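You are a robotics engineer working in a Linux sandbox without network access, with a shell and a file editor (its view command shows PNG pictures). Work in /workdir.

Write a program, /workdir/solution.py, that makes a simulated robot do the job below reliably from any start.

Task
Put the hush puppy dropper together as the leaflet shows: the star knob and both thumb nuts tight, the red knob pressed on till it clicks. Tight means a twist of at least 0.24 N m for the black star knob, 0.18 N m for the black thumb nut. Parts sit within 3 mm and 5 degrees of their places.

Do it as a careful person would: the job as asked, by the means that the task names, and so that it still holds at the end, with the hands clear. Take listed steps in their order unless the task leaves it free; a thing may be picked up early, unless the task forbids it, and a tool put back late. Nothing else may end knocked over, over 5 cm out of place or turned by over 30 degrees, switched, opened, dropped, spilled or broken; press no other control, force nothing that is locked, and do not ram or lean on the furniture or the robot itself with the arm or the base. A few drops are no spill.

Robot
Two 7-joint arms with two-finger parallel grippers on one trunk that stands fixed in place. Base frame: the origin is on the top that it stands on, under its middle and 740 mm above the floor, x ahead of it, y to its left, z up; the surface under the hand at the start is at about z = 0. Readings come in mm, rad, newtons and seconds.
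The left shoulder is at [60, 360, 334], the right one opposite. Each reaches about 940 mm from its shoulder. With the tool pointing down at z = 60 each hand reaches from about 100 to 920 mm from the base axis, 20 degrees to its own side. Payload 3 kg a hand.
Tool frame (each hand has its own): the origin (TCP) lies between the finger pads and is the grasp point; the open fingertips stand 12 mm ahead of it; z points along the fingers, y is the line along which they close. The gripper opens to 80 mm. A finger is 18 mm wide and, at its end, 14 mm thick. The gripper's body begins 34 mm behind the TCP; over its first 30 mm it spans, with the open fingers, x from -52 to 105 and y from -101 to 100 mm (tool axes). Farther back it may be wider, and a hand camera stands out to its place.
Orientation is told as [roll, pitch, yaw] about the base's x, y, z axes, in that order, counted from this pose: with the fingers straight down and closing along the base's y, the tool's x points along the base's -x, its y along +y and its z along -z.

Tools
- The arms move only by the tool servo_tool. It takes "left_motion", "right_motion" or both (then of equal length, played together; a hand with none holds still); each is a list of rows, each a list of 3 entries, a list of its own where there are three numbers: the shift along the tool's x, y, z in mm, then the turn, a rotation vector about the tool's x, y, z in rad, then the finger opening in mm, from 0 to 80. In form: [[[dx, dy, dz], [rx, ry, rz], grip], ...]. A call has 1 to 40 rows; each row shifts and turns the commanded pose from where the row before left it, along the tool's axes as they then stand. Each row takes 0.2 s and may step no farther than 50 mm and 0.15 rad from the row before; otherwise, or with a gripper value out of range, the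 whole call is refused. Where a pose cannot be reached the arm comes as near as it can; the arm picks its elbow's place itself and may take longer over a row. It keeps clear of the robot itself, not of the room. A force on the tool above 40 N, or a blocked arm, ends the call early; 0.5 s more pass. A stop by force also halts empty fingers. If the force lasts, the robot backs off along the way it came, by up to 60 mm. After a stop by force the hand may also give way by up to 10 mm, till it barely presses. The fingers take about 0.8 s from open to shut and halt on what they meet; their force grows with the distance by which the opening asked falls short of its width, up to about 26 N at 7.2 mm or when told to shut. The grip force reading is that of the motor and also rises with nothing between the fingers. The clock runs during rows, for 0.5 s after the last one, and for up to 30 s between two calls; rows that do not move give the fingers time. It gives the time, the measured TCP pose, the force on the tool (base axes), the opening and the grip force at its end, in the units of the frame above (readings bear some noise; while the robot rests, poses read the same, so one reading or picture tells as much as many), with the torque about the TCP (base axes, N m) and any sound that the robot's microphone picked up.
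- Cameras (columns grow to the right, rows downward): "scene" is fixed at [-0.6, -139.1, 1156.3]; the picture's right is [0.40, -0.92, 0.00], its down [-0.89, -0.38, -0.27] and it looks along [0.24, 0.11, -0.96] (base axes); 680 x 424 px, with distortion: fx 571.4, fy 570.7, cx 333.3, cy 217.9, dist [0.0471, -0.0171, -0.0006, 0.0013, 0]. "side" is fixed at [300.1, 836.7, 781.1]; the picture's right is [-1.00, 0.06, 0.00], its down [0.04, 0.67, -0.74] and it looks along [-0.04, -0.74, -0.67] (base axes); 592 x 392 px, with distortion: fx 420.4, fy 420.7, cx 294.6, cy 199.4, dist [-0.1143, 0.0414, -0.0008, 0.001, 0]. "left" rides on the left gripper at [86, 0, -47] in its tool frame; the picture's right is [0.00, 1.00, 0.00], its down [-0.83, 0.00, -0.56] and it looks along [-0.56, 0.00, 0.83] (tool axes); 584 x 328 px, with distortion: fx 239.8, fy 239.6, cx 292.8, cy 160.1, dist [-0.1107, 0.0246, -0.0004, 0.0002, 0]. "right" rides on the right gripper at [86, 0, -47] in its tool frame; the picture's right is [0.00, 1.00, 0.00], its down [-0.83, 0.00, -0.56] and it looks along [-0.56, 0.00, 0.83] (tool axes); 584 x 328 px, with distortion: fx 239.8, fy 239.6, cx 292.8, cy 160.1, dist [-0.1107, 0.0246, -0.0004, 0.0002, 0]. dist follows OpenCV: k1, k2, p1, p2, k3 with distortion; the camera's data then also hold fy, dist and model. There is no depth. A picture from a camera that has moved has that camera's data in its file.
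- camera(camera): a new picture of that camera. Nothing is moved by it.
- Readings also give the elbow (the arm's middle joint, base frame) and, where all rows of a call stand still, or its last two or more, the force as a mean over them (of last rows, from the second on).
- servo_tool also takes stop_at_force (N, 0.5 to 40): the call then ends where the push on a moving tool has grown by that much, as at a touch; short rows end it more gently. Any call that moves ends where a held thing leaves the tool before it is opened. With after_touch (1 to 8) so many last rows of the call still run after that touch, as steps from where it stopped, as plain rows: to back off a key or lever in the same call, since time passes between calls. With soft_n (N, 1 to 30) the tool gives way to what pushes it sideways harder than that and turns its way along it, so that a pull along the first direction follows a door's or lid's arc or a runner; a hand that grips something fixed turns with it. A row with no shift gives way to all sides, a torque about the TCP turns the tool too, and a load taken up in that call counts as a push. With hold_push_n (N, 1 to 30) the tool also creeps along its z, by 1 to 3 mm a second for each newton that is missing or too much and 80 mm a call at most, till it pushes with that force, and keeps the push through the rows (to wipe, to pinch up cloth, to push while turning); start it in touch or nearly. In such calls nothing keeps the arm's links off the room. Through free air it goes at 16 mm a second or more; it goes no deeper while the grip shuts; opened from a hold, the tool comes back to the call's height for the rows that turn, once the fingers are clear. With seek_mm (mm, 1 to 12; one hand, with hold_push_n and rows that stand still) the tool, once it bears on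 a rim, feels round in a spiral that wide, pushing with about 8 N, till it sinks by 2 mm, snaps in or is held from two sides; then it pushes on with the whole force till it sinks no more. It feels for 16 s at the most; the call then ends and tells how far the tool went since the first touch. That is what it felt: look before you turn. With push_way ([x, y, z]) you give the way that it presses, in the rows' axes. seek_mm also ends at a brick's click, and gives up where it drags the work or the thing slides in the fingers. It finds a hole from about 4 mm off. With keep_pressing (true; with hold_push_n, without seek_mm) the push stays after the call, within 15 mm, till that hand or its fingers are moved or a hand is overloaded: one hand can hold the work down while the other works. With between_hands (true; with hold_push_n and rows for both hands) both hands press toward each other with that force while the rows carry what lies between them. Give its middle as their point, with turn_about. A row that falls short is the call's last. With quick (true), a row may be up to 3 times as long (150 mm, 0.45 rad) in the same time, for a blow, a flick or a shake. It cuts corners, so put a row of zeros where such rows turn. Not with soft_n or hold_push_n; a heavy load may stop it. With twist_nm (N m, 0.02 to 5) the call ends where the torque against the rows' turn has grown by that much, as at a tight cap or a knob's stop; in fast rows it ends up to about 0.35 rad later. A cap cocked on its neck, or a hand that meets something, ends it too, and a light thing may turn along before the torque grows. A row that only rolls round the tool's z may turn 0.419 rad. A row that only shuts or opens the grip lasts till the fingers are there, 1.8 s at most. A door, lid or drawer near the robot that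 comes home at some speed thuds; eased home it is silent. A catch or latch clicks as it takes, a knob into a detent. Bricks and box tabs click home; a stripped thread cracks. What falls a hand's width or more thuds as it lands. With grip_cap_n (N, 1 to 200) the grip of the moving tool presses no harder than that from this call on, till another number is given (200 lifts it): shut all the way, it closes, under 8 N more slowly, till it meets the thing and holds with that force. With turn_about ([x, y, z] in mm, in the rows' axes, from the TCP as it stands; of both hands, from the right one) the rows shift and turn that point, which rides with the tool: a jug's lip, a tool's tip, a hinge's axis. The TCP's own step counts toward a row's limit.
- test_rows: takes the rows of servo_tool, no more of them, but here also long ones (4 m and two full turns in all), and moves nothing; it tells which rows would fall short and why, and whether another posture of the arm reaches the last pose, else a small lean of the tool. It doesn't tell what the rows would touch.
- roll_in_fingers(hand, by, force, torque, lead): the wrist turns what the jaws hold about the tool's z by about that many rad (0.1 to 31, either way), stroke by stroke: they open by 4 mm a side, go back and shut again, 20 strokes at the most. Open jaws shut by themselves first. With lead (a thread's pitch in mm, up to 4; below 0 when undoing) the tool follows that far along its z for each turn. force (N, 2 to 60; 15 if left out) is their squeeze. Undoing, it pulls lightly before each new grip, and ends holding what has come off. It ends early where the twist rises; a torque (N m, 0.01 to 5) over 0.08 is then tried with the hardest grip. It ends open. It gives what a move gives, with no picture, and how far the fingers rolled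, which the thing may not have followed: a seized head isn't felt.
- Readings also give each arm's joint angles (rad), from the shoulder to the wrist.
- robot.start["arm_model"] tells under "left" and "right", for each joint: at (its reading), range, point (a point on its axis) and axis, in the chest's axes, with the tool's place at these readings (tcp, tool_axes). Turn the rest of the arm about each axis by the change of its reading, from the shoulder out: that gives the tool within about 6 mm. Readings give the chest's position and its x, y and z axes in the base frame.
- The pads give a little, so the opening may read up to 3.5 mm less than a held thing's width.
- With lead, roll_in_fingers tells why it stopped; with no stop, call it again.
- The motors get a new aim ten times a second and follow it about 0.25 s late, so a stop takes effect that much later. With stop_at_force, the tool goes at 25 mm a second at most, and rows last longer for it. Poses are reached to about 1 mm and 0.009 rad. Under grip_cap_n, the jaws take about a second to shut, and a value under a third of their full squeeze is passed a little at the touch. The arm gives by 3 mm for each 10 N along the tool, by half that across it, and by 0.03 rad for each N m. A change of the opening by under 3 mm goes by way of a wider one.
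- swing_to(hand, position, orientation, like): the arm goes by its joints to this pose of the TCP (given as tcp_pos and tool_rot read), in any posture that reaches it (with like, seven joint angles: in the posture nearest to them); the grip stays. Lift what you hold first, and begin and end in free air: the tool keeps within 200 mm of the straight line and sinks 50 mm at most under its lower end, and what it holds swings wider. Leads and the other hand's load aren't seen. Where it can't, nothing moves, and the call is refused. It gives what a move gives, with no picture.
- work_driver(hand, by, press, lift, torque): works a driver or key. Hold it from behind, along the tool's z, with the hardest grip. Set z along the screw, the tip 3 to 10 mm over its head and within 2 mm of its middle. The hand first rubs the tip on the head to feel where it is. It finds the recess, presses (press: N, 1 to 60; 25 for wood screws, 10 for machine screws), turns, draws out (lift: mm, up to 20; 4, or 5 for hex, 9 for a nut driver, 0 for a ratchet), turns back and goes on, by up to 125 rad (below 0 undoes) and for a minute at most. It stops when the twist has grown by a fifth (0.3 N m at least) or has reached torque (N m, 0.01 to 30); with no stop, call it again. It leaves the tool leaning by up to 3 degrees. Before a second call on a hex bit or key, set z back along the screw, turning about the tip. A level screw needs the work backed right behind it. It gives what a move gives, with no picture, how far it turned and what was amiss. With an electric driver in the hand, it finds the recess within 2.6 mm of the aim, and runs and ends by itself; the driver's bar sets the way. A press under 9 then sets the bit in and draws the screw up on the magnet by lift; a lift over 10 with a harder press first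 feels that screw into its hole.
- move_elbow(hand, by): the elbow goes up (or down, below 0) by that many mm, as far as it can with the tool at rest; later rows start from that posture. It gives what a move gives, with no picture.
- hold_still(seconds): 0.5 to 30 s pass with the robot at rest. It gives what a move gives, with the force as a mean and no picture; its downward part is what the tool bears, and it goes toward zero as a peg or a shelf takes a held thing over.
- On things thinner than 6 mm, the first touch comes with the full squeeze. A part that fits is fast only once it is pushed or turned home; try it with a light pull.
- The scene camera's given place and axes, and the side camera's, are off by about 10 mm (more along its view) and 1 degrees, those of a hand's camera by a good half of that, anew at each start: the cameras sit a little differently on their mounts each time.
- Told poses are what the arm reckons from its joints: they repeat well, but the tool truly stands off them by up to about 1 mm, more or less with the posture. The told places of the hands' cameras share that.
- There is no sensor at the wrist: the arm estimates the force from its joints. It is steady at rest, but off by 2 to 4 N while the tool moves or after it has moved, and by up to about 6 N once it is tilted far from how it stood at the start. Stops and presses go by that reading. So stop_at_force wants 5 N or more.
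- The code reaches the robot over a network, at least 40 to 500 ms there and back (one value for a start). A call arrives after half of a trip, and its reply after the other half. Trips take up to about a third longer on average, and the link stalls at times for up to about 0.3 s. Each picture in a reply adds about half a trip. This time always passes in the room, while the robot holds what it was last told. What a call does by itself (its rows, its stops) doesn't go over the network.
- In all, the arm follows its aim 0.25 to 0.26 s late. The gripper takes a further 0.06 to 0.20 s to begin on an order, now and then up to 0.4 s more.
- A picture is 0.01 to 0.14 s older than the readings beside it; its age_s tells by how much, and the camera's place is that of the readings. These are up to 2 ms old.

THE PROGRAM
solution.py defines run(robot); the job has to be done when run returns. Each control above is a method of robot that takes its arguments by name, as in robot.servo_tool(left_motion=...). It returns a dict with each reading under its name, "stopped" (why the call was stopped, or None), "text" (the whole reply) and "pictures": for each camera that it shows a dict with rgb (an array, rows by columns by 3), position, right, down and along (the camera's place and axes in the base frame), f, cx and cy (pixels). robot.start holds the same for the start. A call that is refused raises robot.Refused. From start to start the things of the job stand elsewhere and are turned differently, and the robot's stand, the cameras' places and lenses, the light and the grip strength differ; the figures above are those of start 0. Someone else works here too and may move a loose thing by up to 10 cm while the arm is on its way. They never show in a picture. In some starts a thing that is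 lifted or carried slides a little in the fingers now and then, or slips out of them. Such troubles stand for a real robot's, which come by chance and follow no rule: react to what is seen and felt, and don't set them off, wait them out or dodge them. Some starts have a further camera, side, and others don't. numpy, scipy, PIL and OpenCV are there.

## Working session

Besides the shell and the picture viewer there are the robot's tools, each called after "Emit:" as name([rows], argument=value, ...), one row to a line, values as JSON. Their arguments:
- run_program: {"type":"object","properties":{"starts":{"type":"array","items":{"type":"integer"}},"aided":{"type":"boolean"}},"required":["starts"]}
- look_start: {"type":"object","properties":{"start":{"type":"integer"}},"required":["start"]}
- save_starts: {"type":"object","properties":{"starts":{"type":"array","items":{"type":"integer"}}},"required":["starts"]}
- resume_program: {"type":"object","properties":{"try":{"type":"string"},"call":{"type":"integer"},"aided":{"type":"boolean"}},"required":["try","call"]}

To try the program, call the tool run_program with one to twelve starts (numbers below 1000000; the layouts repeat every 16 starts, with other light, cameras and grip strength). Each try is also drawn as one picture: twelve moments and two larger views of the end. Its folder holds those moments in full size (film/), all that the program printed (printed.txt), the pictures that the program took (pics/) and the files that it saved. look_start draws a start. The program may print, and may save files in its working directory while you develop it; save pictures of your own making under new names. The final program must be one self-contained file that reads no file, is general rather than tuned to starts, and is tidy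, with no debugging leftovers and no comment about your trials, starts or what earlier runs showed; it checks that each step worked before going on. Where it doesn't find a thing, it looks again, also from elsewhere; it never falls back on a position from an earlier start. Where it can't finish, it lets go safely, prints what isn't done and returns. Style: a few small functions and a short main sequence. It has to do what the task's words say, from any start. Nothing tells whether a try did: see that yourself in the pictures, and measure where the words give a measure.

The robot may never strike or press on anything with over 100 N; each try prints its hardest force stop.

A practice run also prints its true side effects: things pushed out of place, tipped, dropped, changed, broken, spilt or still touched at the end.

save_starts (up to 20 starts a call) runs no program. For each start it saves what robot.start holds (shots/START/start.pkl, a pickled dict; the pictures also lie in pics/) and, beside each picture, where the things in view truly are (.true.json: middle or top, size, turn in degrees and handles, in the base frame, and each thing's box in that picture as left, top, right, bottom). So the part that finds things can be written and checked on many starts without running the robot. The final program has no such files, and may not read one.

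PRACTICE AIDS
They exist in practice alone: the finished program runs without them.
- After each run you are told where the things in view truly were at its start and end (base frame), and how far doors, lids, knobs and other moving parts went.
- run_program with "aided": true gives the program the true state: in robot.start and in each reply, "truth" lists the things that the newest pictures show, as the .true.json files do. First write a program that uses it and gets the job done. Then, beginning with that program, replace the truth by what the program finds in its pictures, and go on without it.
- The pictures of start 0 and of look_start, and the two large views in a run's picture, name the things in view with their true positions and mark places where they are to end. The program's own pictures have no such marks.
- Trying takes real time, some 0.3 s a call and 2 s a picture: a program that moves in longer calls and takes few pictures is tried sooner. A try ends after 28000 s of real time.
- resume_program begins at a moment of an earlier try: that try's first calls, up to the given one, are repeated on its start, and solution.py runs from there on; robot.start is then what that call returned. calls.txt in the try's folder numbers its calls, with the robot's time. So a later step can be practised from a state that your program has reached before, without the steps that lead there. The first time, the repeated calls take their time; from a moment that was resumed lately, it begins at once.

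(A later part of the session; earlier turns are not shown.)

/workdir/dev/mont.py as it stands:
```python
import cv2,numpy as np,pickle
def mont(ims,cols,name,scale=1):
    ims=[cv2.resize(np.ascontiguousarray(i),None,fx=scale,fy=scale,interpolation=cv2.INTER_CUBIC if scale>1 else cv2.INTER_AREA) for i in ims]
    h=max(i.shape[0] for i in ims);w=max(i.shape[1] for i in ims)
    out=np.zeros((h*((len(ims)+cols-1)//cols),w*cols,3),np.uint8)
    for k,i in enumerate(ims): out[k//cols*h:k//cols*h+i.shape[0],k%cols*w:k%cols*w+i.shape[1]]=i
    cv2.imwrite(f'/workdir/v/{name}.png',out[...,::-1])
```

```bash
cd /workdir && cat src/60_plan*
```

```text
# ---------------------------------------------------------------- grasps

TILTS = np.radians([*range(-180, 180, 15), -38, -22, 22, 38])


class Hold:
    """A way of gripping a kind of part.

    places lists (point, closing direction, cost) in the part's frame, depths how far the TCP may stay
    behind such a point. The fingers come with the opening and close to the width; they still get a
    grip if a touch stops them early by no more than the shortfall.
    """

    def __init__(self, kind, places, depths, width, opening, shortfall=4.5):
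        self.kind, self.places, self.depths = kind, places, depths
        self.width, self.opening, self.shortfall = width, float(opening), shortfall

    @cached_property
    def grasps(self):
        """The tool poses in the part's frame, and their costs."""
        boxes, found = hand_boxes(self.width + 6, self.opening), []
        for (point, closing, cost), tilt, depth in product(self.places, TILTS, self.depths):
            along = -Y if closing[2] else -Z
            pose = frame(np.column_stack([np.cross(closing, along), closing, along]), point)
            pose = pose @ turn(tilt * Y) @ shift(-depth * Z)
            if (along[2] or abs(tilt) < 0.1) and hand_gaps(boxes, pose, SHAPES[self.kind].skin).min() > 0.1:
                found.append((pose, cost + 2 * abs(tilt) + 0.15 * abs(depth - self.depths[0])))
        return [np.array(column) for column in zip(*found)]


def across(*heights):
    return [((0, 0, height), X, 0.4 * rank) for rank, height in enumerate(heights)]


def both_ways(places):
    return [(point, sign * closing, cost) for point, closing, cost in places for sign in (1, -1)]


def radial(radius, height, middle, turns):
    ways = [apply(turn((middle + angle) * Z), X) for angle in turns]
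    return both_ways([(radius * way + height * Z, way, abs(angle)) for way, angle in zip(ways, turns)])


HOLDS = [
    Hold("cup", across(18), (0, 5), 55.6, 68),
    Hold("arm", both_ways([((0, y, 9), X, abs(y - 44) / 15) for y in (34, 44, 58, 72)]), (4.5, 7), 35.8, 48),
    Hold("arm", both_ways([((x, 0, 9), Y, 4) for x in (-39, 39)]), (4.5, 7), 19.6, 30),
    Hold("star knob", radial(0.6, 20, 0, [0]), (0, 5, 9), 35.5, 47),
    Hold("star knob", both_ways([((0, 0, 20), apply(turn(a * Z), X), 3) for a in (-0.21, 0.21)]), (0, 5, 9), 35.5, 47),
    Hold("nozzle", across(39), (9, 5, 0), 46, 57),
    Hold("nozzle", [((0, 0, 52), X, 3)], (4, 8), 30, 38),
    Hold("ring", radial(18.6, 2.5, 0, [0]), (11,), 8.7, 21),
    Hold("hopper", radial(50.5, 68, np.pi / 2, (0, 0.35, -0.35, 0.7, -0.7, 0.95, -0.95)), (0, 5), 3, 22, 12),
    Hold("plunger", across(104), (0, 4, 7), 12, 32),
    Hold("spring", across(27, 20), (5, 0, 9), 19.4, 31),
    Hold("spring", [((0, 0, 16.2), Z, 3)], (5, 9, 12, 14), 32.5, 43),
    Hold("bridge", [((x, 0, 5), Y, abs(x) / 20) for x in (0, 18, -18)], (8,), 24, 38),
    Hold("thumb nut", across(9), (5, 7, 9, 11), 27.6, 38),
    Hold("red knob", across(22.4), (0, 4), 32, 43),
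]
SYMMETRY = {"arm": 1, "hopper": 2, "bridge": 2, "star knob": 5}
STAND_OFF = 80
PARKS = {"left": shift((290, 660, CEILING)) @ turn(0.9 * Z) @ DOWN, "right": shift((340, -385, CEILING)) @ DOWN}
Plan = namedtuple("Plan", "cost arm hold pose grasp direct")


def usual_hold(kind):
    return next(hold for hold in HOLDS if hold.kind == kind)


def spins(kind):
    """The turns about its own axis that leave a part as it was."""
    return turn(np.outer(angles(SYMMETRY.get(kind, 24)), Z))


@cache
def final_lean(kind, degrees):
    """The lean at which a part comes to rest when it is set down with about this one."""
    def height(angle):
        part = Part(kind, turn(np.radians(angle) * X))
        return part.centre[2] - part.skin[:, 2].min()

    degrees = 5 * round(degrees / 5) + 5
    while (lower := min((degrees, degrees - 5, degrees + 5), key=height)) != degrees:
        degrees = lower
    return np.radians(abs(degrees))


# ---------------------------------------------------------------- planning

class Planner:
    """Chooses arms, grasps and ways through the room."""

    def __init__(self, arms, room):
        self.arms, self.room = arms, room
        self.parks = {arm: PARKS[arm.side] for arm in arms}

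    def other(self, arm):
        return self.arms[arm is self.arms[0]]

    @cache
    def rest_of_robot(self, arm):
        """Spheres (middle, radius) for the trunk and the other arm when it is parked."""
        other = self.other(arm)
        parked = np.column_stack([other.spheres(other.postures(self.parks[other][None])[0])[0], SPHERE_RADII])
        posts = [(*other.points[0, :2], 330, 78), (-60, 0, 800, 25), (0, 0, 130, 22)]
        return np.vstack([parked, [(x, y, z, radius) for x, y, top, radius in posts for z in range(0, top, 60)]])

    def spare_room(self, arm, joints):
        """For each posture: how far the arm stays from the rest of the robot."""
        robot = self.rest_of_robot(arm)
        gaps = (cdist(arm.spheres(joints).reshape(-1, 3), robot[:, :3]) - robot[:, 3]).min(1)
        return (gaps.reshape(len(joints), -1) - SPHERE_RADII).min(1)

    def strain(self, arm, joints):
        """A cost for each posture from the arm's joint limits and the room that its links need."""
        costs = np.exp(-arm.spare_angles(joints) / 0.15).sum(1) + np.exp(3 - 5 * joints[:, 3]) + 0.3 * joints[:, 2] ** 2
        links, spare = arm.spheres(joints)[:, :18], self.spare_room(arm, joints)
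        gaps = cKDTree(self.room.skins()[::5]).query(links, distance_upper_bound=200)[0].min(1)
        costs += gap_cost((gaps - 62) / 25) + gap_cost((arm.elbow_edge(joints) - RIGHT_WALL) / 25)
        return costs + 3 * np.exp(-spare / 20) + BLOCKED * (spare < -25)

    def reaching(self, arm, tools):
        joints, reached = arm.postures(tools)
        return np.where(reached, self.strain(arm, joints), np.inf)

    def effort(self, arm, hold, tools, without):
        """A cost for each tool pose of going there, gripping or letting go, and leaving again."""
        shape, tools = tools.shape[:-2], tools.reshape(-1, 4, 4)
        costs, back = np.where(lean(tools) > 1.4, 0.0, np.inf), tools @ shift(-STAND_OFF * Z)
        for poses, share, penalty in ((tools, 1, np.inf), (back, 0.3, np.inf), (shift(50 * Z) @ tools, 0.3, np.inf),
                                      (shift(50 * Z) @ back, 0.1, 3), (shift(100 * Z) @ back, 0.1, 3)):
            for measure in (lambda some: self.reaching(arm, some),
                            lambda some: self.room.crowding(some, hold.width, hold.opening, without)):
                if (possible := costs < BLOCKED).any():
                    more = measure(poses[possible])
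                    costs[possible] += np.where(more < BLOCKED, share * more, penalty)
        return costs.reshape(shape)

    def seating(self, arm, hold, grasps, seat, without=None):
        """For each grasp: the cost of seating the part with it, and the part's best pose on the seat."""
        targets = seat @ spins(hold.kind)
        costs = np.full((len(grasps), len(targets)), np.inf)
        usable = lean(grasps) > (np.pi - 0.15 if hold.kind == "ring" else 1.4)
        costs[usable] = self.effort(arm, hold, targets @ grasps[usable, None], without)
        return costs.min(1), targets[costs.argmin(1)]

    def fitter(self, part, seat):
        """The least cost of seating a part that lies handy, and the arm that has it."""
        hold = usual_hold(part.kind)
        grasps, costs = (column[hold.grasps[1] < 1.9] for column in hold.grasps)
        return cheapest((min(20, *self.seating(arm, hold, grasps, seat, part)[0] + costs), arm) for arm in self.arms)

    def resting(self, arm, hold, grasps, part, fitter):
        """Poses in which the part could be put down for the fitting arm, and their costs with each grasp."""
        spots, targets, prices = self.room.free_spots(part.shape.radius + 22, part), [np.eye(4)], [np.inf]
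        places = np.array([arm.points[0], fitter.points[0], part.centre, self.room.seated[0].pose[:3, 3]])
        to_arm, to_fitter, to_part, to_dropper = cdist(places[:, :2], spots[:, :2])
        awkward = ((to_arm - 470) / 300) ** 4 + ((to_fitter - 470) / 160) ** 4 + 2 * (to_part < 60) + to_part / 100
        awkward += 3 * np.exp(-(self.room.distance_to_tall(spots, part) / 90) ** 2)
        awkward += 6 * np.exp(-(to_dropper / 130) ** 2)
        leans = np.unique(np.maximum(np.round(np.degrees(lean(part.pose)), -1) - (0, 45, 60, 75, 180), 0))
        for _ in range(min(4, len(spots))):
            spot, price = spots[awkward.argmin()], awkward.min()
            awkward[norm(spots - spot, axis=1) < 70] += 10
            for attitude in attitudes(leans, 12):
                resting = Part(part.kind, attitude)
                targets.append(shift(spot - (*resting.centre[:2], resting.skin[:, 2].min() - 0.5)) @ attitude)
                final = final_lean(part.kind, round(np.degrees(lean(attitude))))
                prices.append(price + 6 * np.sqrt(final) + 2 * abs(final - lean(attitude))
                              + 0.3 * norm(turn_vector(attitude @ inverse(part.pose))))
        return np.array(targets), self.effort(arm, hold, np.array(targets) @ grasps[:, None], part) + prices

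    def best_rest(self, arm, seat, otherwise):
        """The pose in which to put the held part down; if it stays lying, so that it can be seated from there."""
        part, hold = arm.load.moved(arm.pose), usual_hold(arm.load.kind)
        _, fitter = self.fitter(part, seat)
        targets, [costs] = self.resting(arm, arm.hold, inverse(arm.load.pose)[None], part, fitter)
        grasps = hold.grasps[0][self.seating(fitter, hold, hold.grasps[0], seat)[0] < 8]
        best, least = otherwise, BLOCKED
        for cost, target in sorted(zip(costs, targets), key=lambda option: option[0]):
            if cost + 1 > least:
                break
            if lean(target) > 1.2:
                cost += self.picks(fitter, hold, grasps, Part(part.kind, target), [])[0].min(initial=12)
            if cost < least:
                best, least = target, cost
        print("put down", least, best[:3, 3], np.degrees(lean(best)))  # dev
        return best

    def short_hop(self, plan, part):
        """The tool poses of a short, low way that takes a part to a level spot, and that of its landing."""
        tool, spots = part.pose @ plan.grasp, self.room.free_spots(part.shape.radius + 10, part)
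        offsets = spots - part.pose[:3, 3]
        offsets = offsets[np.argsort(norm(offsets, axis=1))[:200:5]]
        costs = self.effort(plan.arm, plan.hold, shift(offsets + Z) @ tool, part) + norm(offsets, axis=1) / 100
        ways = shift(np.linspace(0, offsets * (1, 1, 0), 6, axis=1) + 14 * Z)
        costs += self.room.crowding((ways @ tool).reshape(-1, 4, 4), 0, 70, part).reshape(len(ways), -1).max(1)
        best = costs.argmin()
        print("hop", offsets[best], costs[best])  # dev
        return (ways @ tool)[best, [0, -1]], shift(offsets[best] + 2 * Z) @ tool

    def picks(self, arm, hold, grasps, part, avoid):
        """For each grasp: the cost of picking the part up with it, and the part's pose that goes with it."""
        poses = part.pose @ spins(part.kind)
        if part.kind in REVERSIBLE:
            poses = np.concatenate([poses, poses @ turn(np.pi * X, part.shape.centre)])
        tools = poses @ grasps[:, None]
        costs = self.effort(arm, hold, tools, part) + 0.5 * (np.pi - lean(tools)) ** 2
        for failed in avoid:
            change = inverse(failed.pose @ failed.grasp) @ tools
            costs += 4 * (failed.arm is arm) * (norm(change[..., :3, 3], axis=-1) < 20) * (change.trace(0, 2, 3) > 3.8)
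        return costs.min(1), poses[costs.argmin(1)]

    def access(self, part, *more_things):
        """The least cost of picking a part up, were these things in the room as well."""
        hold = usual_hold(part.kind)
        self.room.fixtures += more_things
        cost = min(self.picks(arm, hold, hold.grasps[0], part, [])[0].min() for arm in self.arms)
        self.room.fixtures = [thing for thing in self.room.fixtures if thing not in more_things]
        return cost

    def choose(self, part, seat, avoid):
        """The best plan for picking a part up: to seat it directly or else to put it down handier first."""
        least, fitter = self.fitter(part, seat)
        holds, plans = [hold for hold in HOLDS if hold.kind == part.kind], []
        for hold, limit in [(holds[0], 1.9), *product(holds, [np.inf])]:
            grasps, costs = (column[hold.grasps[1] < limit] for column in hold.grasps)
            for arm in self.arms:
                picks, poses = self.picks(arm, hold, grasps, part, avoid)
                direct, staged = np.full((2, len(grasps)), np.inf)
                able = picks < BLOCKED
                direct[able] = (picks + costs)[able] + self.seating(arm, hold, grasps[able], seat, part)[0]
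                to_beat = min([BLOCKED, *direct] + [plan.cost for plan in plans])
                if limit == np.inf and picks.min() + least + 3 < to_beat:
                    few = np.argsort(picks + costs / 2)[:min(12, able.sum())]
                    _, rests = self.resting(arm, hold, grasps[few], part, fitter)
                    staged[few] = (picks + costs / 2)[few] + rests.min(1) + least + 3
                totals = np.minimum(direct, staged)
                best = totals.argmin()
                plans.append(Plan(totals[best], arm, hold, poses[best], grasps[best], direct[best] < staged[best]))
            if cheapest(plans).cost < least + 3:
                break
        plan = cheapest(plans)  # dev
        print("choose", part.kind, plan.arm.side, "total %.1f" % plan.cost, "direct" if plan.direct else "STAGED", "fitter", fitter.side, "%.1f" % least, "tilt %.0f world %.0f" % (np.degrees(np.pi - lean(plan.grasp)), np.degrees(np.pi - lean(plan.pose @ plan.grasp))), plan.grasp[:3, 3].round())  # dev
        return cheapest(plans)

    def grasp_pose(self, plan, part):
        """The tool pose for a plan's grasp, leant a little aside if the robot's own body is in the way."""
        tool = part.pose @ plan.grasp
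        tools = turn(np.outer((0, 1, -1, 2, -2, 3, -3), 0.013 * tool[:3, 1]), tool[:3, 3] - 200 * Z) @ tool
        free = self.room.crowding(tools, plan.hold.width, plan.hold.opening, part) < BLOCKED
        for option in (tool, *tools[1:][free[1:]]):
            if plan.arm.can_follow(option):
                return option
        raise Setback(f"the {part.kind} is out of reach")

    def free_share(self, arm, joints, stroke):
        """For each posture: the share of a stroke of the wrist that is likely to be free."""
        rolled = (joints[:, None] + np.linspace(0, arm.sense * stroke * np.eye(7)[6], 16)).reshape(-1, 7)
        chances = expit((self.spare_room(arm, rolled) - 5) / 5) * expit((arm.spare_angles(rolled)[:, 6] - 0.3) / 0.1)
        return chances.reshape(len(joints), -1).cumprod(1).mean(1)

    def handiest(self, tools, stroke=0, avoid=()):
        """The best arm and the best of these tool poses from which to roll the wrist by this angle."""
        options = []
        for arm in self.arms:
            costs = sum(self.reaching(arm, shift(rise * Z) @ tools) for rise in (0, 40, STAND_OFF))
            costs += 3 * self.is_parked(arm) - 16 * self.free_share(arm, arm.postures(tools)[0], stroke)
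            costs += sum(6 * (norm(tools - tool, axis=(1, 2)) < 1) for failed, tool in avoid if failed is arm)
            options.append((costs.min(), arm, tools[costs.argmin()]))
        return cheapest(options)[1:]

    def way_cost(self, arm, courses):
        """A cost for each of several ways, which are given as rows of postures."""
        joints = courses[:, 1:].reshape(-1, 7)
        tools = arm.chain(joints)[0]
        costs = self.strain(arm, joints) + self.room.crowding(tools, 0, max(arm.width, arm.opening) + 10)
        costs += BLOCKED * (arm.spare_angles(joints).min(1) < 0.101)
        if arm.load:
            skins = np.array([apply(tool, arm.load.skin[:300]) for tool in tools])
            costs += gap_cost(cKDTree(self.room.obstacles()).query(skins, distance_upper_bound=30)[0].min(1) / 8 - 0.4)
        costs = costs.reshape(len(courses), -1)
        return costs.mean(1) + 5 * (costs.max(1) > BLOCKED)

    def is_free(self, arm, goal):
        way = np.array([arm.pose, *steps(arm.pose, goal, 8, 0.06)])
        return self.way_cost(arm, arm.track(way[None], arm.joints))[0] < 4 and arm.can_follow(goal)

    def overhead(self, arm, tools):
        """The tool poses, each raised until it is well above everything."""
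        rises = np.minimum(np.maximum(self.room.headroom(tools, arm.load), 0), CEILING - tools[:, 2, 3])
        return shift(np.outer(rises, Z)) @ tools

    def way_up(self, arm, pose, joints):
        """A pose above everything that lies on a free straight line from this one, and the posture there."""
        options = []
        for reach, rightings in ((0, [0]), (90, [0, 0.5]), (160, [0.5, 1])):
            ends = [shift((*offset, reach)) @ pose @ turn(righting * np.cross(Z, -pose[2, :3]))
                    for offset in circle(reach, angles(8 if reach else 1)) for righting in rightings]
            tops = self.overhead(arm, np.array(ends))
            courses = arm.track(np.array([between(pose, top, np.linspace(0, 1, 17) ** 1.5) for top in tops]), joints)
            costs = np.where(arm.postures(tops)[1], self.way_cost(arm, courses) + reach / 300, np.inf)
            options += zip(costs, tops, courses[:, -1])
            cost, top, posture = cheapest(options)
            if cost < 1.8:
                break
        return top, posture

    def crossings(self, arm, goal, posture):
        """Ways over everything to a pose. Each has three stretches; in the second only the wrist rolls."""
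        first, fractions, ways = arm.postures(arm.pose[None])[0][0], np.linspace(0, 1, 13), []
        first[6] += 2 * np.pi * round((arm.joints - first)[6] / 2 / np.pi)
        low = min(arm.pose[2, 3], goal[2, 3])
        for (ahead, height), share in product(((0, low), (0, 300), (420, low)), (0.75, 0.5, 1, 0.25, 0)):
            joints = np.tile(first + share * (posture - first), (len(fractions), 1))
            joints[:, 6] = np.linspace(first[6], posture[6], len(fractions))
            roll = arm.chain(joints)[0]
            roll[:, 0, 3], roll[:, 2, 3] = max(roll[0, 0, 3], ahead), height
            way = np.vstack([between(arm.pose, roll[0], fractions), roll, between(roll[-1], goal, fractions)])
            slopes = cdist(way[:, :2, 3], way[:, :2, 3])
            way[1:-1, 2, 3] = (self.overhead(arm, way)[:, 2, 3] - slopes).max(1)[1:-1]
            ways.append(way)
        return np.split(np.array(ways), 3, axis=1)

    def cruise(self, arm, goal, posture):
        """Crosses in rows, as long swings stray from their line; a swing rolls the wrist on the spot."""
        there, roll, onward = self.crossings(arm, goal, posture)
        before, after = arm.track(there, arm.joints), arm.track(onward[:, ::-1], posture)[:, ::-1]
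        courses = np.hstack([before, np.linspace(before[:, -1], after[:, 0], 13, axis=1), after])
        costs = self.way_cost(arm, courses) + np.linspace(0, 0.6, len(courses))
        costs += np.interp([arm.elbow_edge(course).min() - RIGHT_WALL for course in courses], (5, 20, 45), (3, 1, 0))
        # A swing cannot untwist an upper arm that stands upright.
        costs += 3 * abs(after[:, 0, 2] - before[:, -1, 2]) / (1 + (after[:, 0, 1] / 0.08) ** 4)
        choices = np.argsort(costs)[:(costs < costs.min() + 2).sum()]
        way = next((way for way in choices if arm.can_follow(*there[way], *roll[way], *onward[way])), None)
        if way is None and costs.min() > 5:
            raise Setback(f"the {arm.side} arm finds no way")
        way = choices[0] if way is None else way
        print("cruise", arm.side, way, "%.1f" % costs[way], np.array([there[way, 0], roll[way, 0], goal])[:, :3, 3].round().tolist(), (after[way, 0] - before[way, -1]).round(1))  # dev
        arm.glide(*there[way, 1:], step=45)
        try:
            arm.swing(roll[way, -1], after[way, 0])
        except Refusal:
            arm.glide(*roll[way])
        arm.glide(*onward[way, 1:], step=45)

    def is_parked(self, arm):
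        return norm(arm.pose - self.parks[arm]) < 10

    def park(self, arm):
        if not self.is_parked(arm):
            self.travel(arm, self.parks[arm])

    def travel(self, arm, goal):
        """Takes a hand to a pose in free air: straight if that is short or high, and free; else over everything."""
        if goal is not self.parks[arm]:
            self.park(self.other(arm))
        posture = arm.postures(goal[None])[0][0]
        way = steps(arm.pose, goal, 20, np.pi)
        simple = len(way) < 3 or self.room.headroom(way, arm.load).max() < 10
        if not (simple and abs(posture - arm.joints).max() < 0.7 and self.is_free(arm, goal)):
            arm.glide(self.way_up(arm, arm.pose, arm.joints)[0])
            self.cruise(arm, *self.way_up(arm, goal, posture))
        if norm(goal - arm.pose) > 3:
            arm.glide(goal)
```

```bash
cd /workdir && cat src/70_work*
```

```text
# ---------------------------------------------------------------- the work

def view_pose(x, y, heading, slant, distance=390):
    """The tool pose from which the camera looks at a place on the table, slanted towards the heading."""
    pose = turn(heading * Z) @ turn((0.6 - slant) * Y) @ DOWN
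    return shift((x, y, 0) - apply(pose @ MOUNT, distance * Z)) @ pose


SURVEY = {
    "left": [(330, 480, 0, 0), (320, 560, 1.3, 0.35), (330, 250, 0.9, 0.3), (450, 150, -0.3, 0.5),
             (400, 480, -0.7, 0.3), (400, 400, -1.6, 0), (200, 100, -1, 0), (230, 150, -2.8, 0.6)],
    "right": [(330, -360, 0, 0), (410, -360, -1, 0.38), (475, -80, 0.3, 0.5), (450, -250, 1.6, 0),
              (200, 0, 1, 0), (280, 230, 1.6, 0.45), (310, -150, 2.8, 0.6)],
}

# A part goes to a place in the frame of the part that bears it. It enters the assembly at one height
# above that place and is let go at another, from which it falls, is screwed down or is pressed home.
Step = namedtuple("Step", "kind bearer place entry release")
STEPS = [
    Step("cup", "stand", (0, 0, 16), 5, 0),
    Step("arm", "stand", (0, 0, 88), 16, 0),
    Step("star knob", "stand", (0, 105, 104), 13, 8),
    Step("nozzle", "arm", (0, 0, -18), 34, 0),
    Step("ring", "nozzle", (0, 0, 42), 14, 15),
    Step("hopper", "arm", (0, 0, 29), 15, 0),
    Step("plunger", "hopper", (0, 0, -12), 75, 0),
    Step("spring", "plunger", (0, 0, 60), 68, 8),
    Step("bridge", "hopper", (0, 0, 80), 37, 0),
    Step("thumb nut", "hopper", (70, 0, 90), 13, 5),
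    Step("thumb nut", "hopper", (-70, 0, 90), 13, 5),
    Step("red knob", "bridge", (0, 0, 24), 12, 1),
]
# A thread's pitch, the hand's height over the seat and its stroke, and the twist in N m that counts as tight.
Thread = namedtuple("Thread", "pitch height stroke twist")
THREADS = {"star knob": Thread(1.5, 24, 1.2 * np.pi, 0.24), "thumb nut": Thread(1.0, 18, 4 / 3 * np.pi, 0.18)}
TRIES = 12


class Workshop:
    """The robot at work."""

    def __init__(self, robot):
        readings = dict(robot.start)
        self.arms, self.room = [Arm(robot, side, readings) for side in ("left", "right")], Room()
        self.planner = Planner(self.arms, self.room)
        self.travel, self.random = self.planner.travel, np.random.default_rng(0)
        self.step, self.taken_at = STEPS[0], None

    def tour(self, arm):
        """An arm's pictures of the table; once its camera is calibrated, from a little elsewhere each time."""
        views, scatter = [], np.multiply((25, 25, 0.2, 0.05), arm.mount is not MOUNT)
        for aim in SURVEY[arm.side]:
            poses = np.array([view_pose(*self.random.normal(aim, share * scatter)) for share in (1, 1, 1, 0)])
            costs = self.planner.reaching(arm, poses)
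            try:
                self.travel(arm, poses[costs <= costs[-1] + 0.1][0])
                views.append(arm.look())
            except Setback as setback:
                print(f"A view was left out: {setback}")
        return views

    def survey(self):
        """Looks over the whole table and finds the parts that are still needed."""
        room, views = self.room, []
        for arm in self.arms:
            seen = self.tour(arm)
            if arm.mount is MOUNT:
                arm.mount, arm.cast = calibrate(seen), colour_cast(seen)
                print("mount", arm.side, arm.mount[:3, 3], arm.cast.round(2).tolist()); keep("mount", arm.side, arm.mount)  # dev
            views += [View(view.picture, view.tool, view.opening, arm.mount, arm.cast) for view in seen]
        self.follow_stand(views)
        earlier, room.loose = room.loose, []
        self.find_missing(views)
        for part in earlier:
            if self.lacking(part.kind) and not overlap(part, room.things()):
                room.loose.append(part)
        self.add_pegs()
        room.chart(views)

    def lacking(self, kind):
        needed = ["stand"] + [step.kind for step in STEPS]
        return needed.count(kind) - sum(part.kind == kind for part in self.room.things())

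    def follow_stand(self, views):
        """Finds the assembly anew if it is no longer where it was."""
        seated = self.room.seated
        if seated and support(seated, views) < 0.3:
            changes = [np.eye(4)] + [stand.pose @ inverse(seated[0].pose) for _, stand in find("stand", views, [])]
            best = max(changes, key=lambda change: support([part.moved(change) for part in seated], views))
            print("follow stand", support(seated, views), best[:3, 3])  # dev
            move(seated, best)

    def find_missing(self, views):
        room = self.room
        for kind in LOOKS:
            for _ in range(self.lacking(kind)):
                matches = find(kind, views, room.loose + room.seated)
                matches += [(0.8 * score, part) for score, part in self.find_on_seat(kind, views, room.seated)]
                for score, part in ranked(matches)[:1]:
                    print("found", kind, "%.2f" % score, versus(part))  # dev
                    if score > 0.72 * LOOKS[kind].sure:
                        (room.seated if kind == "stand" else room.loose).append(part)

    def find_on_seat(self, kind, views, others):
        """Poses on or just over its place that the part now being fitted could have, each with its likeness."""
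        if kind != self.step.kind or not self.room.seated:
            return []
        seats = [self.seat(self.step, height) for height in {0, self.step.release}]
        turns = angles(20)[:4] if kind == "star knob" else [0]
        parts = [settle(Part(kind, seat @ turn(angle * Z)), views, others) for seat, angle in product(seats, turns)]
        return [(likeness(part, views, others), part) for part in parts if self.sits(part, self.step.release)]

    def sits(self, part, height):
        """Whether this is the part being fitted and on its place, or not much more than this height above it."""
        seats = self.seat(self.step) @ spins(part.kind)
        x, y, z = part.centre - apply(seats[norm(seats - part.pose, axis=(1, 2)).argmin()], part.shape.centre)
        highest = 3.5 + height * (part.kind != "ring")
        return part.kind == self.step.kind and np.hypot(x, y) < 4 and -4 < z < highest and lean(part.pose) < 0.17

    def add_pegs(self):
        """The yellow pegs hardly show on their board, so they are placed by the parts that sit on them."""
        origins = {part.kind: part.pose[:3, 3] for part in self.room.loose}
        if not self.room.fixtures and {"ring", "plunger"} <= set(origins):
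            x, y, _ = origins["plunger"] - origins["ring"]
            if abs(np.hypot(x, y) - np.hypot(85, 80)) < 5:
                heading = np.arctan2(y, x) - np.arctan2(80, 85)
                self.room.fixtures.append(Part("pegs", shift((*origins["ring"][:2], 8)) @ turn(heading * Z)))

    def next_step(self, kind):
        return [step for step in STEPS if step.kind == kind][sum(part.kind == kind for part in self.room.seated)]

    def bearer(self, step):
        return next((part for part in self.room.seated if part.kind == step.bearer), None)

    def seat(self, step, height=0):
        base = self.bearer(step).pose if self.bearer(step) else self.seat(self.next_step(step.bearer))
        return base @ shift(step.place + height * Z)

    def look_round(self, arm, spread, count=2):
        """So many pictures from places round the hand's pose, and a last one from the pose itself."""
        home, views = arm.pose, []
        sideways = unit(home[:3, 1] * (1, 1, 0))
        for way in (sideways, -sideways, np.cross(sideways, Z), np.cross(Z, sideways)):
            goal = shift(spread * (way + 0.3 * Z)) @ home
            if len(views) < count and self.planner.is_free(arm, goal):
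                arm.glide(goal)
                views.append(arm.look())
        arm.glide(home)
        return views + [arm.look()]

    def measure_loose(self, part, views, others):
        """The part fitted to close views. The coils of a lying spring do not tell its height, but the floor does."""
        part = settle(part, views, others, (10, 6, 4, 3, 2))
        sunk = self.room.lookup(self.room.floor, part.skin).min() - part.skin[:, 2].min()
        if part.kind == "spring" and abs(part.pose[2, 2]) < 0.1 and sunk > -3:
            part = part.moved(shift(sunk * Z))
            part = part.moved(fit([part], views, (15, 15, 1e-3, 1e-4, 1e-4, 0.5), others))
        return part

    def approach(self, step, avoid):
        """Brings a hand close to a loose part and measures it there; gives it and, if it needs one, a plan."""
        for tolerance in (1.5, 2.5, 4, 6):
            if not any(part.kind == step.kind for part in self.room.loose):
                self.survey()
            part = next((part for part in self.room.loose if part.kind == step.kind), None)
            if part is None:
                raise Setback(f"the {step.kind} is not to be seen")
            if self.sits(part, step.release):
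                return part, None
            plan = self.planner.choose(part, self.seat(step, step.release), avoid)
            if not plan.cost < BLOCKED:
                self.room.loose.remove(part)
                raise Setback(f"no hand can get at the {part.kind}")
            avoid.append(plan)
            plan.arm.opening = 80.0
            self.travel(plan.arm, plan.pose @ plan.grasp @ shift(-STAND_OFF * Z))
            views, others = self.look_round(plan.arm, 60, 3), self.room.things(part)
            seen = self.measure_loose(Part(part.kind, plan.pose), views, others)
            print("seen", part.kind, "%.2f" % likeness(seen, views, others), seen.centre - part.centre, versus(seen)); keep("seen", seen.kind, seen.pose)  # dev
            if likeness(seen, views, others) < 0.65 * LOOKS[part.kind].sure:
                self.room.loose.remove(part)
                self.find_missing(views)
            else:
                moved, part.pose = norm(seen.skin - Part(part.kind, plan.pose).skin, axis=1).max(), seen.pose
                if moved < (6 if plan.cost < 6 else tolerance):
                    return part, plan
            avoid.pop()
        raise Setback(f"the {step.kind} is not where it seemed to be")

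    def take_hold(self, part, plan):
        arm, tool = plan.arm, self.planner.grasp_pose(plan, part)
        arm.straddle(plan.hold, tool)
        arm.shut()
        print("gripped", arm.width, arm.reading("grasp_force"), arm.reading("ft_force"))  # dev
        arm.load = part.moved(shift(-(inverse(arm.pose) @ tool)[1, 3] * Y) @ inverse(arm.pose))
        self.room.loose.remove(part)
        self.taken_at, arm.readings["sounds"] = part.pose, ""

    def let_go(self, arm):
        """Opens the fingers and backs off."""
        if arm.load:
            self.room.loose.insert(0, arm.load.moved(arm.pose))
        arm.load = None
        arm.grip(arm.hold.opening)
        arm.hold = None
        arm.glide(arm.pose @ shift(-np.clip(CEILING - arm.pose[2, 3], 0, STAND_OFF) * Z), step=12)
        arm.opening = 80.0

    def put_down(self, arm):
        """Sets the held part on a free spot from which it can be fitted."""
        step = self.next_step(arm.load.kind)
        target = self.planner.best_rest(arm, self.seat(step, step.release), self.taken_at)
        self.travel(arm, shift(50 * Z) @ target @ inverse(arm.load.pose))
        arm.measure_load(arm.look())
        arm.glide(shift(20 * Z) @ target @ inverse(arm.load.pose), step=10)
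        arm.feel(shift(-4 * Z) @ target @ inverse(arm.load.pose), 5)
        self.let_go(arm)

    def free_hands(self):
        for arm in self.arms:
            if arm.load:
                self.put_down(arm)
            elif arm.hold:
                self.let_go(arm)

    def adjust(self, parts, views, slack, reaches=(4, 3, 2)):
        """Corrects the poses of parts that move as one."""
        change = fit(parts, views, slack, [other for other in self.room.things() if other not in parts], reaches)
        print("  adjust", parts[0].kind, len(parts), apply(change, parts[-1].centre) - parts[-1].centre, "%.2f" % support([p.moved(change) for p in parts], views, [other for other in self.room.things() if other not in parts]), versus(parts[0].moved(change)))  # dev
        move(parts, change)

    def measure_assembly(self, step, views):
        """Measures the whole assembly, then the part that bears this step, as the parts have some play."""
        seated = self.room.seated
        move(seated, shift(-seated[0].pose[2, 3] * Z))
        self.adjust(seated, views, (5, 5, 1e-3, 1e-4, 1e-4, 0.05), (8, 5, 4))
        self.adjust(seated, views, (2, 2, 0.5, 1e-4, 1e-4, 0.02), (3, 2))
        self.follow_stand(views)
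        slack = (2, 2, 0.3, 0.05, 0.05, 1e-4) if step.bearer == "plunger" else (0.7, 0.7, 0.2, 1e-4, 1e-4, 0.01)
        self.adjust([self.bearer(step)], views, slack)
        keep("assembly", [(p.kind, p.pose) for p in self.room.seated])  # dev

    def insert(self, arm, step):
        """Lowers the held part onto its place."""
        seat = self.seat(step, step.release)
        [cost], [target] = self.planner.seating(arm, arm.hold, inverse(arm.load.pose)[None], seat)
        if not cost < BLOCKED:
            raise Setback(f"the {step.kind} cannot be seated as it is held")

        def above(height):
            return self.seat(step, height) @ inverse(seat) @ target @ inverse(arm.load.pose)

        def is_in():
            print("felt", (arm.pose - above(0))[:3, 3], arm.reading("ft_force"))  # dev
            return (arm.pose - above(step.release))[2, 3] < 4.5

        self.travel(arm, above(step.entry + 40))
        # The part's place between the pads is known least well along them, so later attempts aim to either side.
        for aside in shift(np.outer((0, 0, 2, -2), np.cross(arm.pose[:3, 1], Z))):
            views = self.look_round(arm, 45)
            arm.measure_load(views[-1])
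            self.measure_assembly(step, views)
            arm.glide(aside @ above(step.entry + 14), step=15)
            arm.glide(aside @ above(step.entry + 6), step=4)
            arm.feel(aside @ above(step.release - 3))
            if not is_in():
                arm.push(10, seek_mm=3)
            if is_in():
                return
            arm.glide(shift((above(step.entry + 40) - arm.pose)[2, 3] * Z) @ arm.pose, step=8)
        raise Setback(f"the {step.kind} does not go in")

    def inspect(self, arm, step, part, height=0):
        """Looks whether a part sits on its place, or at most at this height above it."""
        views, others = self.look_round(arm, 50), self.room.things(part)
        self.measure_assembly(step, views)
        seen = settle(part, views, others)
        matches = [(likeness(seen, views, others), seen)] + self.find_on_seat(part.kind, views, others)
        score, seen = max(matches, key=lambda found: found[0] + 0.05 * self.sits(found[1], height))
        part.pose = seen.pose
        print("seated", part.kind, (part.pose - self.seat(step))[:3, 3], "%.2f" % score, versus(part)); keep("seated", part.kind, part.pose)  # dev
        return score > 0.45 * LOOKS[part.kind].sure and self.sits(part, height)

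    def lift(self, part, plan):
        self.take_hold(part, plan)
        plan.arm.glide(shift(50 * Z) @ plan.arm.pose, step=10)
        plan.arm.measure_load(plan.arm.look())

    def make_room(self, step, avoid):
        """Moves a part away that this step's part would shut in; tells whether there was none."""
        coming = Part(step.kind, self.seat(step))
        for part in self.room.loose:
            near = part.kind != step.kind and norm((part.centre - coming.centre)[:2]) < 220
            if near and self.planner.access(part, coming) > self.planner.access(part) + 2.5:
                print("make room", part.kind, part.centre)  # dev
                self.room.loose.sort(key=lambda other: other is not part)
                self.lift(*self.approach(self.next_step(part.kind), avoid))
                return False
        return True

    def place(self, step, avoid):
        """Takes the step's part one move nearer to its place; tells whether it is there."""
        part, plan = self.approach(step, avoid)
        if not plan:
            self.room.loose.remove(part)
            self.room.seated.append(part)
            return True
        arm = plan.arm
        if part.kind == "ring" and any(norm(part.centre - pegs.pose[:3, 3]) < 15 for pegs in self.room.fixtures):
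            # The peg inside the ring leaves the fingers only its very edge, so it is first moved to a level spot.
            way, landing = self.planner.short_hop(plan, part)
            self.take_hold(part, plan)
            avoid.pop()
            arm.glide(*way, step=10)
            arm.feel(landing, 5)
            self.let_go(arm)
            return False
        self.lift(part, plan)
        avoid.pop()
        if not plan.direct:
            return False
        self.insert(arm, step)
        self.let_go(arm)
        if not self.inspect(arm, step, self.room.loose[0], step.release):
            raise Setback(f"the {step.kind} does not sit right")
        self.room.seated.append(self.room.loose.pop(0))
        return True

    def tighten(self, step, avoid):
        """Screws the part that was placed last down, stroke by stroke, until it resists with the wanted twist."""
        part, thread, hold, seat = self.room.seated[-1], THREADS[step.kind], usual_hold(step.kind), self.seat(step)
        grasps = hold.grasps[0][hold.grasps[1] < 0.01]
        grasps[:, 2, 3] = thread.height
        tools = shift(seat[:3, 3]) @ turn(turn_vector(part.pose) * Z) @ spins(part.kind) @ grasps[:, None]
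        arm, start = self.planner.handiest(tools.reshape(-1, 4, 4), thread.stroke, avoid)
        axis, period, snug = apply(inverse(start), seat[:3, 3]), 2 * np.pi / len(spins(part.kind)), False
        # The reading of the twist is rough, so more is asked for than is needed; less so if the pads keep slipping.
        twist = thread.twist * np.interp(len(avoid), (1, 4), (1.9, 1.45))
        avoid.append((arm, start))
        arm.opening = hold.opening
        self.travel(arm, shift(40 * Z) @ start)
        arm.straddle(hold, start)
        [share] = self.planner.free_share(arm, arm.joints[None], thread.stroke)
        stroke = period * int(share * thread.stroke / period + 0.3)
        for _ in range(24):
            arm.shut()
            probe("shut", arm, part)  # dev
            if snug and arm.roll(1.0, thread.pitch, axis, 0.05, twist_nm=twist):
                probe("tight", arm, part)  # dev
                self.let_go(arm)
                return self.inspect(arm, step, part)
            snug = not snug and arm.roll(stroke, thread.pitch, axis, twist_nm=0.25)
            probe(f"turn {bool(snug)}", arm, part)  # dev
            arm.grip(hold.opening)
            angle = (turn_vector(inverse(start) @ arm.pose)[2] + 1) % (2 * np.pi) - 1
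            if not snug and angle < 0.9 - period / 2:
                raise Setback(f"the hand has no room to turn the {part.kind}")
            back = period * round(angle / period)
            arm.roll(-back, thread.pitch, axis)
            arm.glide(start @ turn((angle - back) * Z, axis))
        raise Setback(f"the {part.kind} does not get tight")

    def square_up(self, step):
        """Takes hold of the bridge and swings the arm, which has play on its peg, over the middle of the stand."""
        stand, bridge, hold = self.room.seated[0], self.bearer(step), usual_hold("bridge")
        swinging = [part for part in self.room.seated if part.kind not in ("stand", "cup", "star knob")]
        arm, tool = self.planner.handiest(bridge.pose @ spins("bridge") @ shift(13 * Z) @ DOWN)
        grasp = inverse(bridge.pose) @ tool
        self.travel(arm, shift(STAND_OFF * Z) @ tool)
        for tolerance in (1.3, 1.8, 2.4, 3):
            views = self.look_round(arm, 60)
            for parts in ([stand], swinging):
                self.adjust(parts, views, (5, 5, 1e-3, 1e-4, 1e-4, 0.05), (8, 5, 3, 2))
            offset = (inverse(stand.pose) @ bridge.pose)[0, 3]
            print("Q offset %.1f" % offset, truth_now())  # dev
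            if abs(offset) < tolerance:
                return True
            swing = turn(-offset / 105 * Z, apply(stand.pose, 105 * Y))
            arm.straddle(hold, bridge.pose @ grasp)
            arm.shut()
            # Turning a little too far at first takes up the play of the hopper on its pins.
            arm.glide(swing @ arm.pose @ turn(0.03 * np.sign(offset) * Z), swing @ arm.pose, step=0.5)
            self.let_go(arm)
            move(swinging, swing)
        return False

    def press_home(self, step):
        """Presses the knob down with the shut fingers, no harder than it takes to make it click."""
        part = self.room.seated[-1]
        crown = (*part.centre[:2], self.seat(step, 50)[2, 3])
        arm, top = self.planner.handiest(shift(crown) @ spins(part.kind) @ DOWN)
        self.travel(arm, shift(45 * Z) @ top)
        arm.grip(0)
        arm.glide(shift(12 * Z) @ top, step=10)
        arm.feel(shift(-6 * Z) @ top, 8)
        probe(f"touch {arm.sounds}", arm, part)  # dev
        for force in (13, 19, 25):
            if not arm.heard_click():
                arm.push(force, 10)
                probe(f"press {force} {arm.sounds}", arm, part)  # dev
        arm.glide(shift(45 * Z) @ top, step=10)
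        arm.opening = 80.0
        return self.inspect(arm, step, part) and arm.heard_click()

    def persist(self, action, step, *more):
        """Repeats an action until it has worked."""
        for _ in range(TRIES):
            try:
                self.free_hands()
                if action(step, *more):
                    return
            except Setback as setback:
                print(f"Setback with the {step.kind}: {setback}")
        raise Setback(f"the {step.kind} could not be fitted")

    def find_stand(self, _step):
        if not self.room.seated:
            self.survey()
        return bool(self.room.seated)

    def assemble(self, step):
        self.step = step
        self.persist(self.find_stand, step)
        if step.kind in ("arm", "hopper"):
            self.persist(self.make_room, step, [])
        elif step.kind == "red knob":
            self.persist(self.square_up, step)
        self.persist(self.place, step, [])
        if step.kind in THREADS:
            self.persist(self.tighten, step, [])
        elif step.kind == "red knob":
            self.persist(self.press_home, step)

    def stand_clear(self):
        """Puts down what is still held and takes the hands away from the work."""
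        try:
            self.free_hands()
            for arm in self.arms:
                self.planner.park(arm)
        except Setback as setback:
            print(f"The hands are not parked: {setback}")


def run(robot):
    workshop, to_do = Workshop(robot), list(STEPS)
    try:
        while to_do:
            workshop.assemble(to_do[0])
            to_do.pop(0)
        print("The dropper is assembled.")
    except Setback as setback:
        print(f"Stopped, as {setback}. Not done: {', '.join(step.kind for step in to_do)}.")
    workshop.stand_clear()
```

```bash
cd /workdir && cat dev/t48.py dev/lib.py dev/S dev/L dev/x_opt.py; cat dev/spy.py; ls runs | tail -30
```

```text
NOMAIN=1
exec(open('/workdir/dev/plan.py').read())
def fromck(run,i):
    ck=pickle.load(open(f'/workdir/runs/{run}/ck{i}.pkl','rb')); r=R(); r.start={**calls(run)[0][2],**ck['readings']}; w=Workshop(r)
    for k,v in ck['room'].items(): setattr(w.room,k,[Part(*p) for p in v] if isinstance(v,list) else v)
    for a,m in zip(w.arms,ck['mounts']): a.mount=m
    w.step=STEPS[i]; return w
def spare(w,arm,tools):
    joints=arm.postures(tools)[0]; spheres,robot=arm.spheres(joints),w.planner.rest_of_robot(arm)
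    s=(cdist(spheres.reshape(-1,3),robot[:,:3])-robot[:,3]).min(1).reshape(len(joints),-1)-SPHERE_RADII
    return s.min(1),s.argmin(1)
if __name__=='__main__':
    w=fromck('021_start27',9); print([(p.kind,p.centre.round()) for p in w.room.loose+w.room.fixtures])
    part=next(p for p in w.room.loose if p.kind=='thumb nut'); hold=usual_hold('thumb nut'); G,c=hold.grasps
    for arm in w.arms:
        tools=part.pose@spins(part.kind)@G[:,None]; E=w.planner.effort(arm,hold,tools,part); S=w.planner.seating(arm,hold,G,w.seat(STEPS[9],5),part)[0]
        for g in range(len(G)):
            ok=np.flatnonzero(E[g]<BLOCKED)
            if len(ok) and abs(norm(G[g,:3,3]-9*Z)-11)<.1:
                s,i=spare(w,arm,tools[g,ok]); print(arm.side,'tilt %.0f'%np.degrees(np.arctan2(G[g,2,0],-G[g,2,2])),'seat %.1f'%S[g],*['%d:%.1f/%.0f'%(o,E[g,o],x) for o,x in zip(ok,s)])
import glob,pickle,sys,json,time,os
sys.path.insert(0,'/workdir/dev')
for _f in sorted(glob.glob('/workdir/src/*.py')): exec(compile(open(_f).read(),_f,'exec'))
from mont import mont
np.set_printoptions(precision=2,suppress=True,linewidth=200)
exec(open('/workdir/dev/truth.py').read())
def toolpose(st,h): return frame(Rotation.from_euler('xyz',st[h+'_tool_rot']).as_matrix(),st[h+'_tcp_pos'])@DOWN
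def campose(p): return frame(Rotation.from_matrix(np.column_stack([p['right'],p['down'],p['along']])).as_matrix(),p['position'])
def calls(run):
    f=open(f'/workdir/runs/{run}/calls.pkl','rb'); out=[]
    while True:
        try: out.append(pickle.load(f))
        except Exception: return out
def rawviews(run,cam=False,most=999):
    C=calls(run); fs=[f for f in sorted(glob.glob(f'/workdir/runs/{run}/pics/*.png'),key=lambda f:int(f.split('/')[-1].split('_')[0])) if '/000_' not in f]
    fs=fs[-sum(n=='camera' for n,k,r in C):]
    V=[]
    for i,(n,k,r) in enumerate(C):
        if isinstance(r,dict) and 'left_tcp_pos' in r: st=r
        if n=='camera' and len(V)<most:
            h=k['camera']; p=dict(r['pictures'][h]); f=fs.pop(0); assert h in f; p['rgb']=cv2.imread(f)[...,::-1].copy()
            v=View(p,campose(p)@inverse(MOUNT) if cam else toolpose(st,h),st[h+'_gripper_width'],MOUNT); v.side=h; v.call=i; V.append(v)
    return V
@cache
def casts(run):
    if os.environ.get('NOCAST'): return dict(left=0,right=0)
    out={}
    for h in ('left','right'):
        fs=[f for f in sorted(glob.glob(f'/workdir/runs/{run}/pics/*_{h}.png'),key=lambda f:int(f.split('/')[-1].split('_')[0])) if '/000_' not in f][:7]
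        out[h]=colour_cast([View(dict(rgb=cv2.imread(f)[...,::-1],f=1,cx=0,cy=0),np.eye(4),None,MOUNT) for f in fs]) if fs else 0
    return out
def loadviews(run,cam=False,n=14):
    V=rawviews(run,cam); fn=f'/workdir/runs/{run}/mount{int(cam)}.pkl'
    if os.path.exists(fn): M=pickle.load(open(fn,'rb'))
    else:
        M={h:calibrate([v for v in V[:15] if v.side==h][:n]) for h in {v.side for v in V}}
        pickle.dump(M,open(fn,'wb'))
    out=[]
    for v in V:
        w=View(v.picture,v.tool,v.opening,M[v.side],casts(run)[v.side]); w.side=v.side; w.call=v.call; out.append(w)
    return out
def overlay(v,parts,others=(),size=300,margin=1.15,crop=None):
    px=v.project(np.concatenate([p.skin for p in (crop or parts)])); c=(px.min(0)+px.max(0))/2; r=min(max(np.ptp(px,axis=0).max()/2*margin,12),300); s=size/2/r
    M=np.array([[s,0,size/2-s*c[0]],[0,s,size/2-s*c[1]]])
    im=cv2.warpAffine((255*(v.rgb/255.)**.75).astype(np.uint8),M,(size,size),flags=cv2.INTER_CUBIC)
    for p in parts:
        for q in v.outline(p,[*parts,*others])[1]: cv2.circle(im,tuple(np.round((q*s+M[:,2])*8).astype(int).tolist()),6,(0,255,0),-1,cv2.LINE_AA,3)
    return im
def shottruth(start):
    T={}
    for f in glob.glob(f'/workdir/shots/*/pics/*.true.json'):
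        if int(f.split('/')[3])%16==start%16:
            for t in json.load(open(f))['things']:
                if 'centre' in t and not any(n==t['name'] and norm(np.subtract(c,t['centre']))<12 for n,c in T): T[t['name'],tuple(t['centre'])]=t
    return list(T.values())
def desc(P):
    return f"{P[:3,3].round(1)} lean {np.degrees(lean(P)):.1f} yaw {np.degrees(np.arctan2(P[1,0],P[0,0])):.1f}"
def keeps(run):
    f=open(f'/workdir/runs/{run}/keep.pkl','rb'); out=[]
    while True:
        try: out.append(pickle.load(f))
        except Exception: return out
def runviews(run,lo=0,hi=1e9):
    """views of a harness run between two call numbers, with the run's own mounts"""
    C=calls(run); M={k[2]:k[3] for k in keeps(run) if k[1]=='mount'}
    fs=[f for f in sorted(glob.glob(f'/workdir/runs/{run}/pics/*.png'),key=lambda f:int(f.split('/')[-1].split('_')[0])) if '/000_' not in f]
    fs=fs[-sum(n=='camera' for n,k,r in C):]; V=[]
    for i,(n,k,r) in enumerate(C):
        if 'left_tcp_pos' in r: st=r
        if n=='camera':
            f=fs.pop(0); h=k['camera']
            if lo<=i<=hi:
                p=dict(r['pictures'][h]); p['rgb']=cv2.imread(f)[...,::-1].copy(); v=View(p,toolpose(st,h),st[h+'_gripper_width'],M[h],casts(run)[h]); v.side=h; v.call=i; v.truth=truthparts(r.get('truth',[])); V.append(v)
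    return V
def closeups(run,lo,hi,at,n=2,r=90,size=300):
    V=[v for v in runviews(run,lo,hi) if v.sees(np.array([at],float))[0]]; V=sorted(V,key=lambda v:norm(v.eye-at))[:n]
    class B: skin=np.array(at)+r*np.vstack([np.eye(3),-np.eye(3)])
    return [overlay(v,[],size=size,crop=[B]) for v in V]
#!/bin/bash
# dev/S NNN : setbacks of a batch
cd /workdir; grep -e Setback -e Stopped -e assembled -e "passed its limit" -e blocked -e Traceback -e "not parked" -e "left out" runs/$1_*/log.txt | sed "s/runs\/$1_start//; s/\/log.txt//; s/Setback with the //" | cut -c1-${2:-130}
#!/bin/bash
# dev/L RUN FROM [TO] [width] : compact log of steps
sed -n "/===== $2 /,/===== ${3:-99} /p" /workdir/runs/$1/log.txt | grep '^\[' | grep -v -e 'at grasp' -e '\] assembly' -e 'MOVED black th' -e 'as much as was' -e '\] hover' | sed 's/  */ /g; s/\[ /[/g; s/ \]/]/g' | cut -c1-${4:-150}
LIMIT = 3000


# ---- dev harness
import pickle as _pk, time as _tm, traceback as _tb, builtins as _bi
np.set_printoptions(precision=2, suppress=True, linewidth=220)
_LF = None
_NOW = [0, 0.0]
def print(*a):
    global _LF
    if _LF is None: _LF = open('log.txt', 'w')
    _LF.write(f'[{_NOW[0]} {_NOW[1]:.0f}] ' + ' '.join(map(str, a)) + '\n'); _LF.flush()
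import os as _os
_START = int(_os.getcwd().split('start')[-1].split('_')[0]) if 'start' in _os.getcwd() else 0
FACTOR = (1.6, 2.2)[_START % 2]
_CK = _pk.load(open(RESUME, 'rb')) if 'RESUME' in globals() else None
_LAST = {}
def _watch(r):
    for t in r['truth']:
        if 'centre' not in t or 'left_tcp_pos' not in r: continue
        c = np.array(t['centre'], float); n = t['name']; near = min(norm(c - r[h + '_tcp_pos']) for h in ('left', 'right'))
        old = _LAST.setdefault(n, [])
        if 'nut' in n: continue
        if not old: old.append(c)
        i = int(np.argmin([norm(c - o) for o in old]))
        if norm(c - old[i]) > 5 and near > 75: print('MOVED', n, old[i], '->', c, 'tilt', t.get('tilt'), 'hand', round(near))
        if norm(c - old[i]) > 5: old[i] = c
_STEP = [0]
def _assemble(self, step, _f=Workshop.assemble):
    i = _STEP[0]; _STEP[0] += 1
    if _CK and i == 0:
        for arm, m, c in zip(self.arms, _CK['mounts'], _CK.get('casts', (0, 0))): arm.mount, arm.cast = m, c
        for k, v in _CK['room'].items(): setattr(self.room, k, [Part(*p) for p in v] if isinstance(v, list) else v)
    elif i == 0: self.survey()
    if _CK and i < _CK['step'] or i in globals().get('SKIP', ()): return
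    _pk.dump(dict(step=i, call=_NOW[0], mounts=[a.mount for a in self.arms], casts=[a.cast for a in self.arms], readings={k: v for k, v in self.arms[0].readings.items() if k != 'pictures'},
                  room={k: [(p.kind, p.pose) for p in v] if isinstance(v, list) else v for k, v in vars(self.room).items()}), open(f'ck{i}.pkl', 'wb'))
    print('=====', i, step.kind); _f(self, step)
Workshop.assemble = _assemble
class _Spy:
    def __init__(s, robot):
        s._r = robot; s.start = {**(_CK['readings'] if _CK else {}), **robot.start}; s.Refused = robot.Refused; s._f = open('calls.pkl', 'wb'); s.truth = robot.start.get('truth')
        s._put('start', {}, robot.start)
    def _put(s, name, k, r):
        if isinstance(r, dict):
            if r.get('truth'):
                _watch(r); s.truth = r['truth']; names = {t['name'] for t in s.truth}; _TRUTH[0] = [t for t in (_TRUTH[0] or []) if t['name'] not in names] + s.truth
            r = dict(r); r['pictures'] = {c: {a: b for a, b in p.items() if a != 'rgb'} for c, p in r.get('pictures', {}).items()}
        _pk.dump((name, k, r), s._f); s._f.flush()
    def __getattr__(s, name):
        def f(**k):
            _NOW[0] += 1
            if _NOW[1] > globals().get('LIMIT', 2600): raise RuntimeError('dev time limit')
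            try: r = getattr(s._r, name)(**k)
            except s.Refused as e:
                _NOW[0] -= 1; print('REFUSED', name, str(e)[:90], np.round(k.get('position', 0))); raise
            _NOW[1] = r.get('time_s', _NOW[1])
            if r.get('stopped'): print('STOP', name, r['stopped'][:150])
            for key in r:
                if key == 'heard' or 'leant' in key: print('NOTE', key, r[key])
            s._put(name, k, r); return r
        return f
def run(robot, _run=run):
    t, c = _tm.time(), _tm.process_time()
    try: _run(_Spy(robot))
    except Exception: print(_tb.format_exc()); _bi.print(_tb.format_exc()[-100:])
    import resource
    print('END wall', round(_tm.time() - t), 'cpu', round(_tm.process_time() - c), 'MB', resource.getrusage(0).ru_maxrss // 1024)
023_start35
023_start36
023_start37
023_start38
023_start40
023_start41
023_start42
023_start43
023_start45
024_start43
025_start32
025_start39
025_start44
025_start46
025_start47
025_start49
025_start50
025_start51
025_start52
025_start56
026_start53
026_start54
026_start57
026_start58
026_start59
026_start61
026_start63
026_start65
026_start67
026_start68
```

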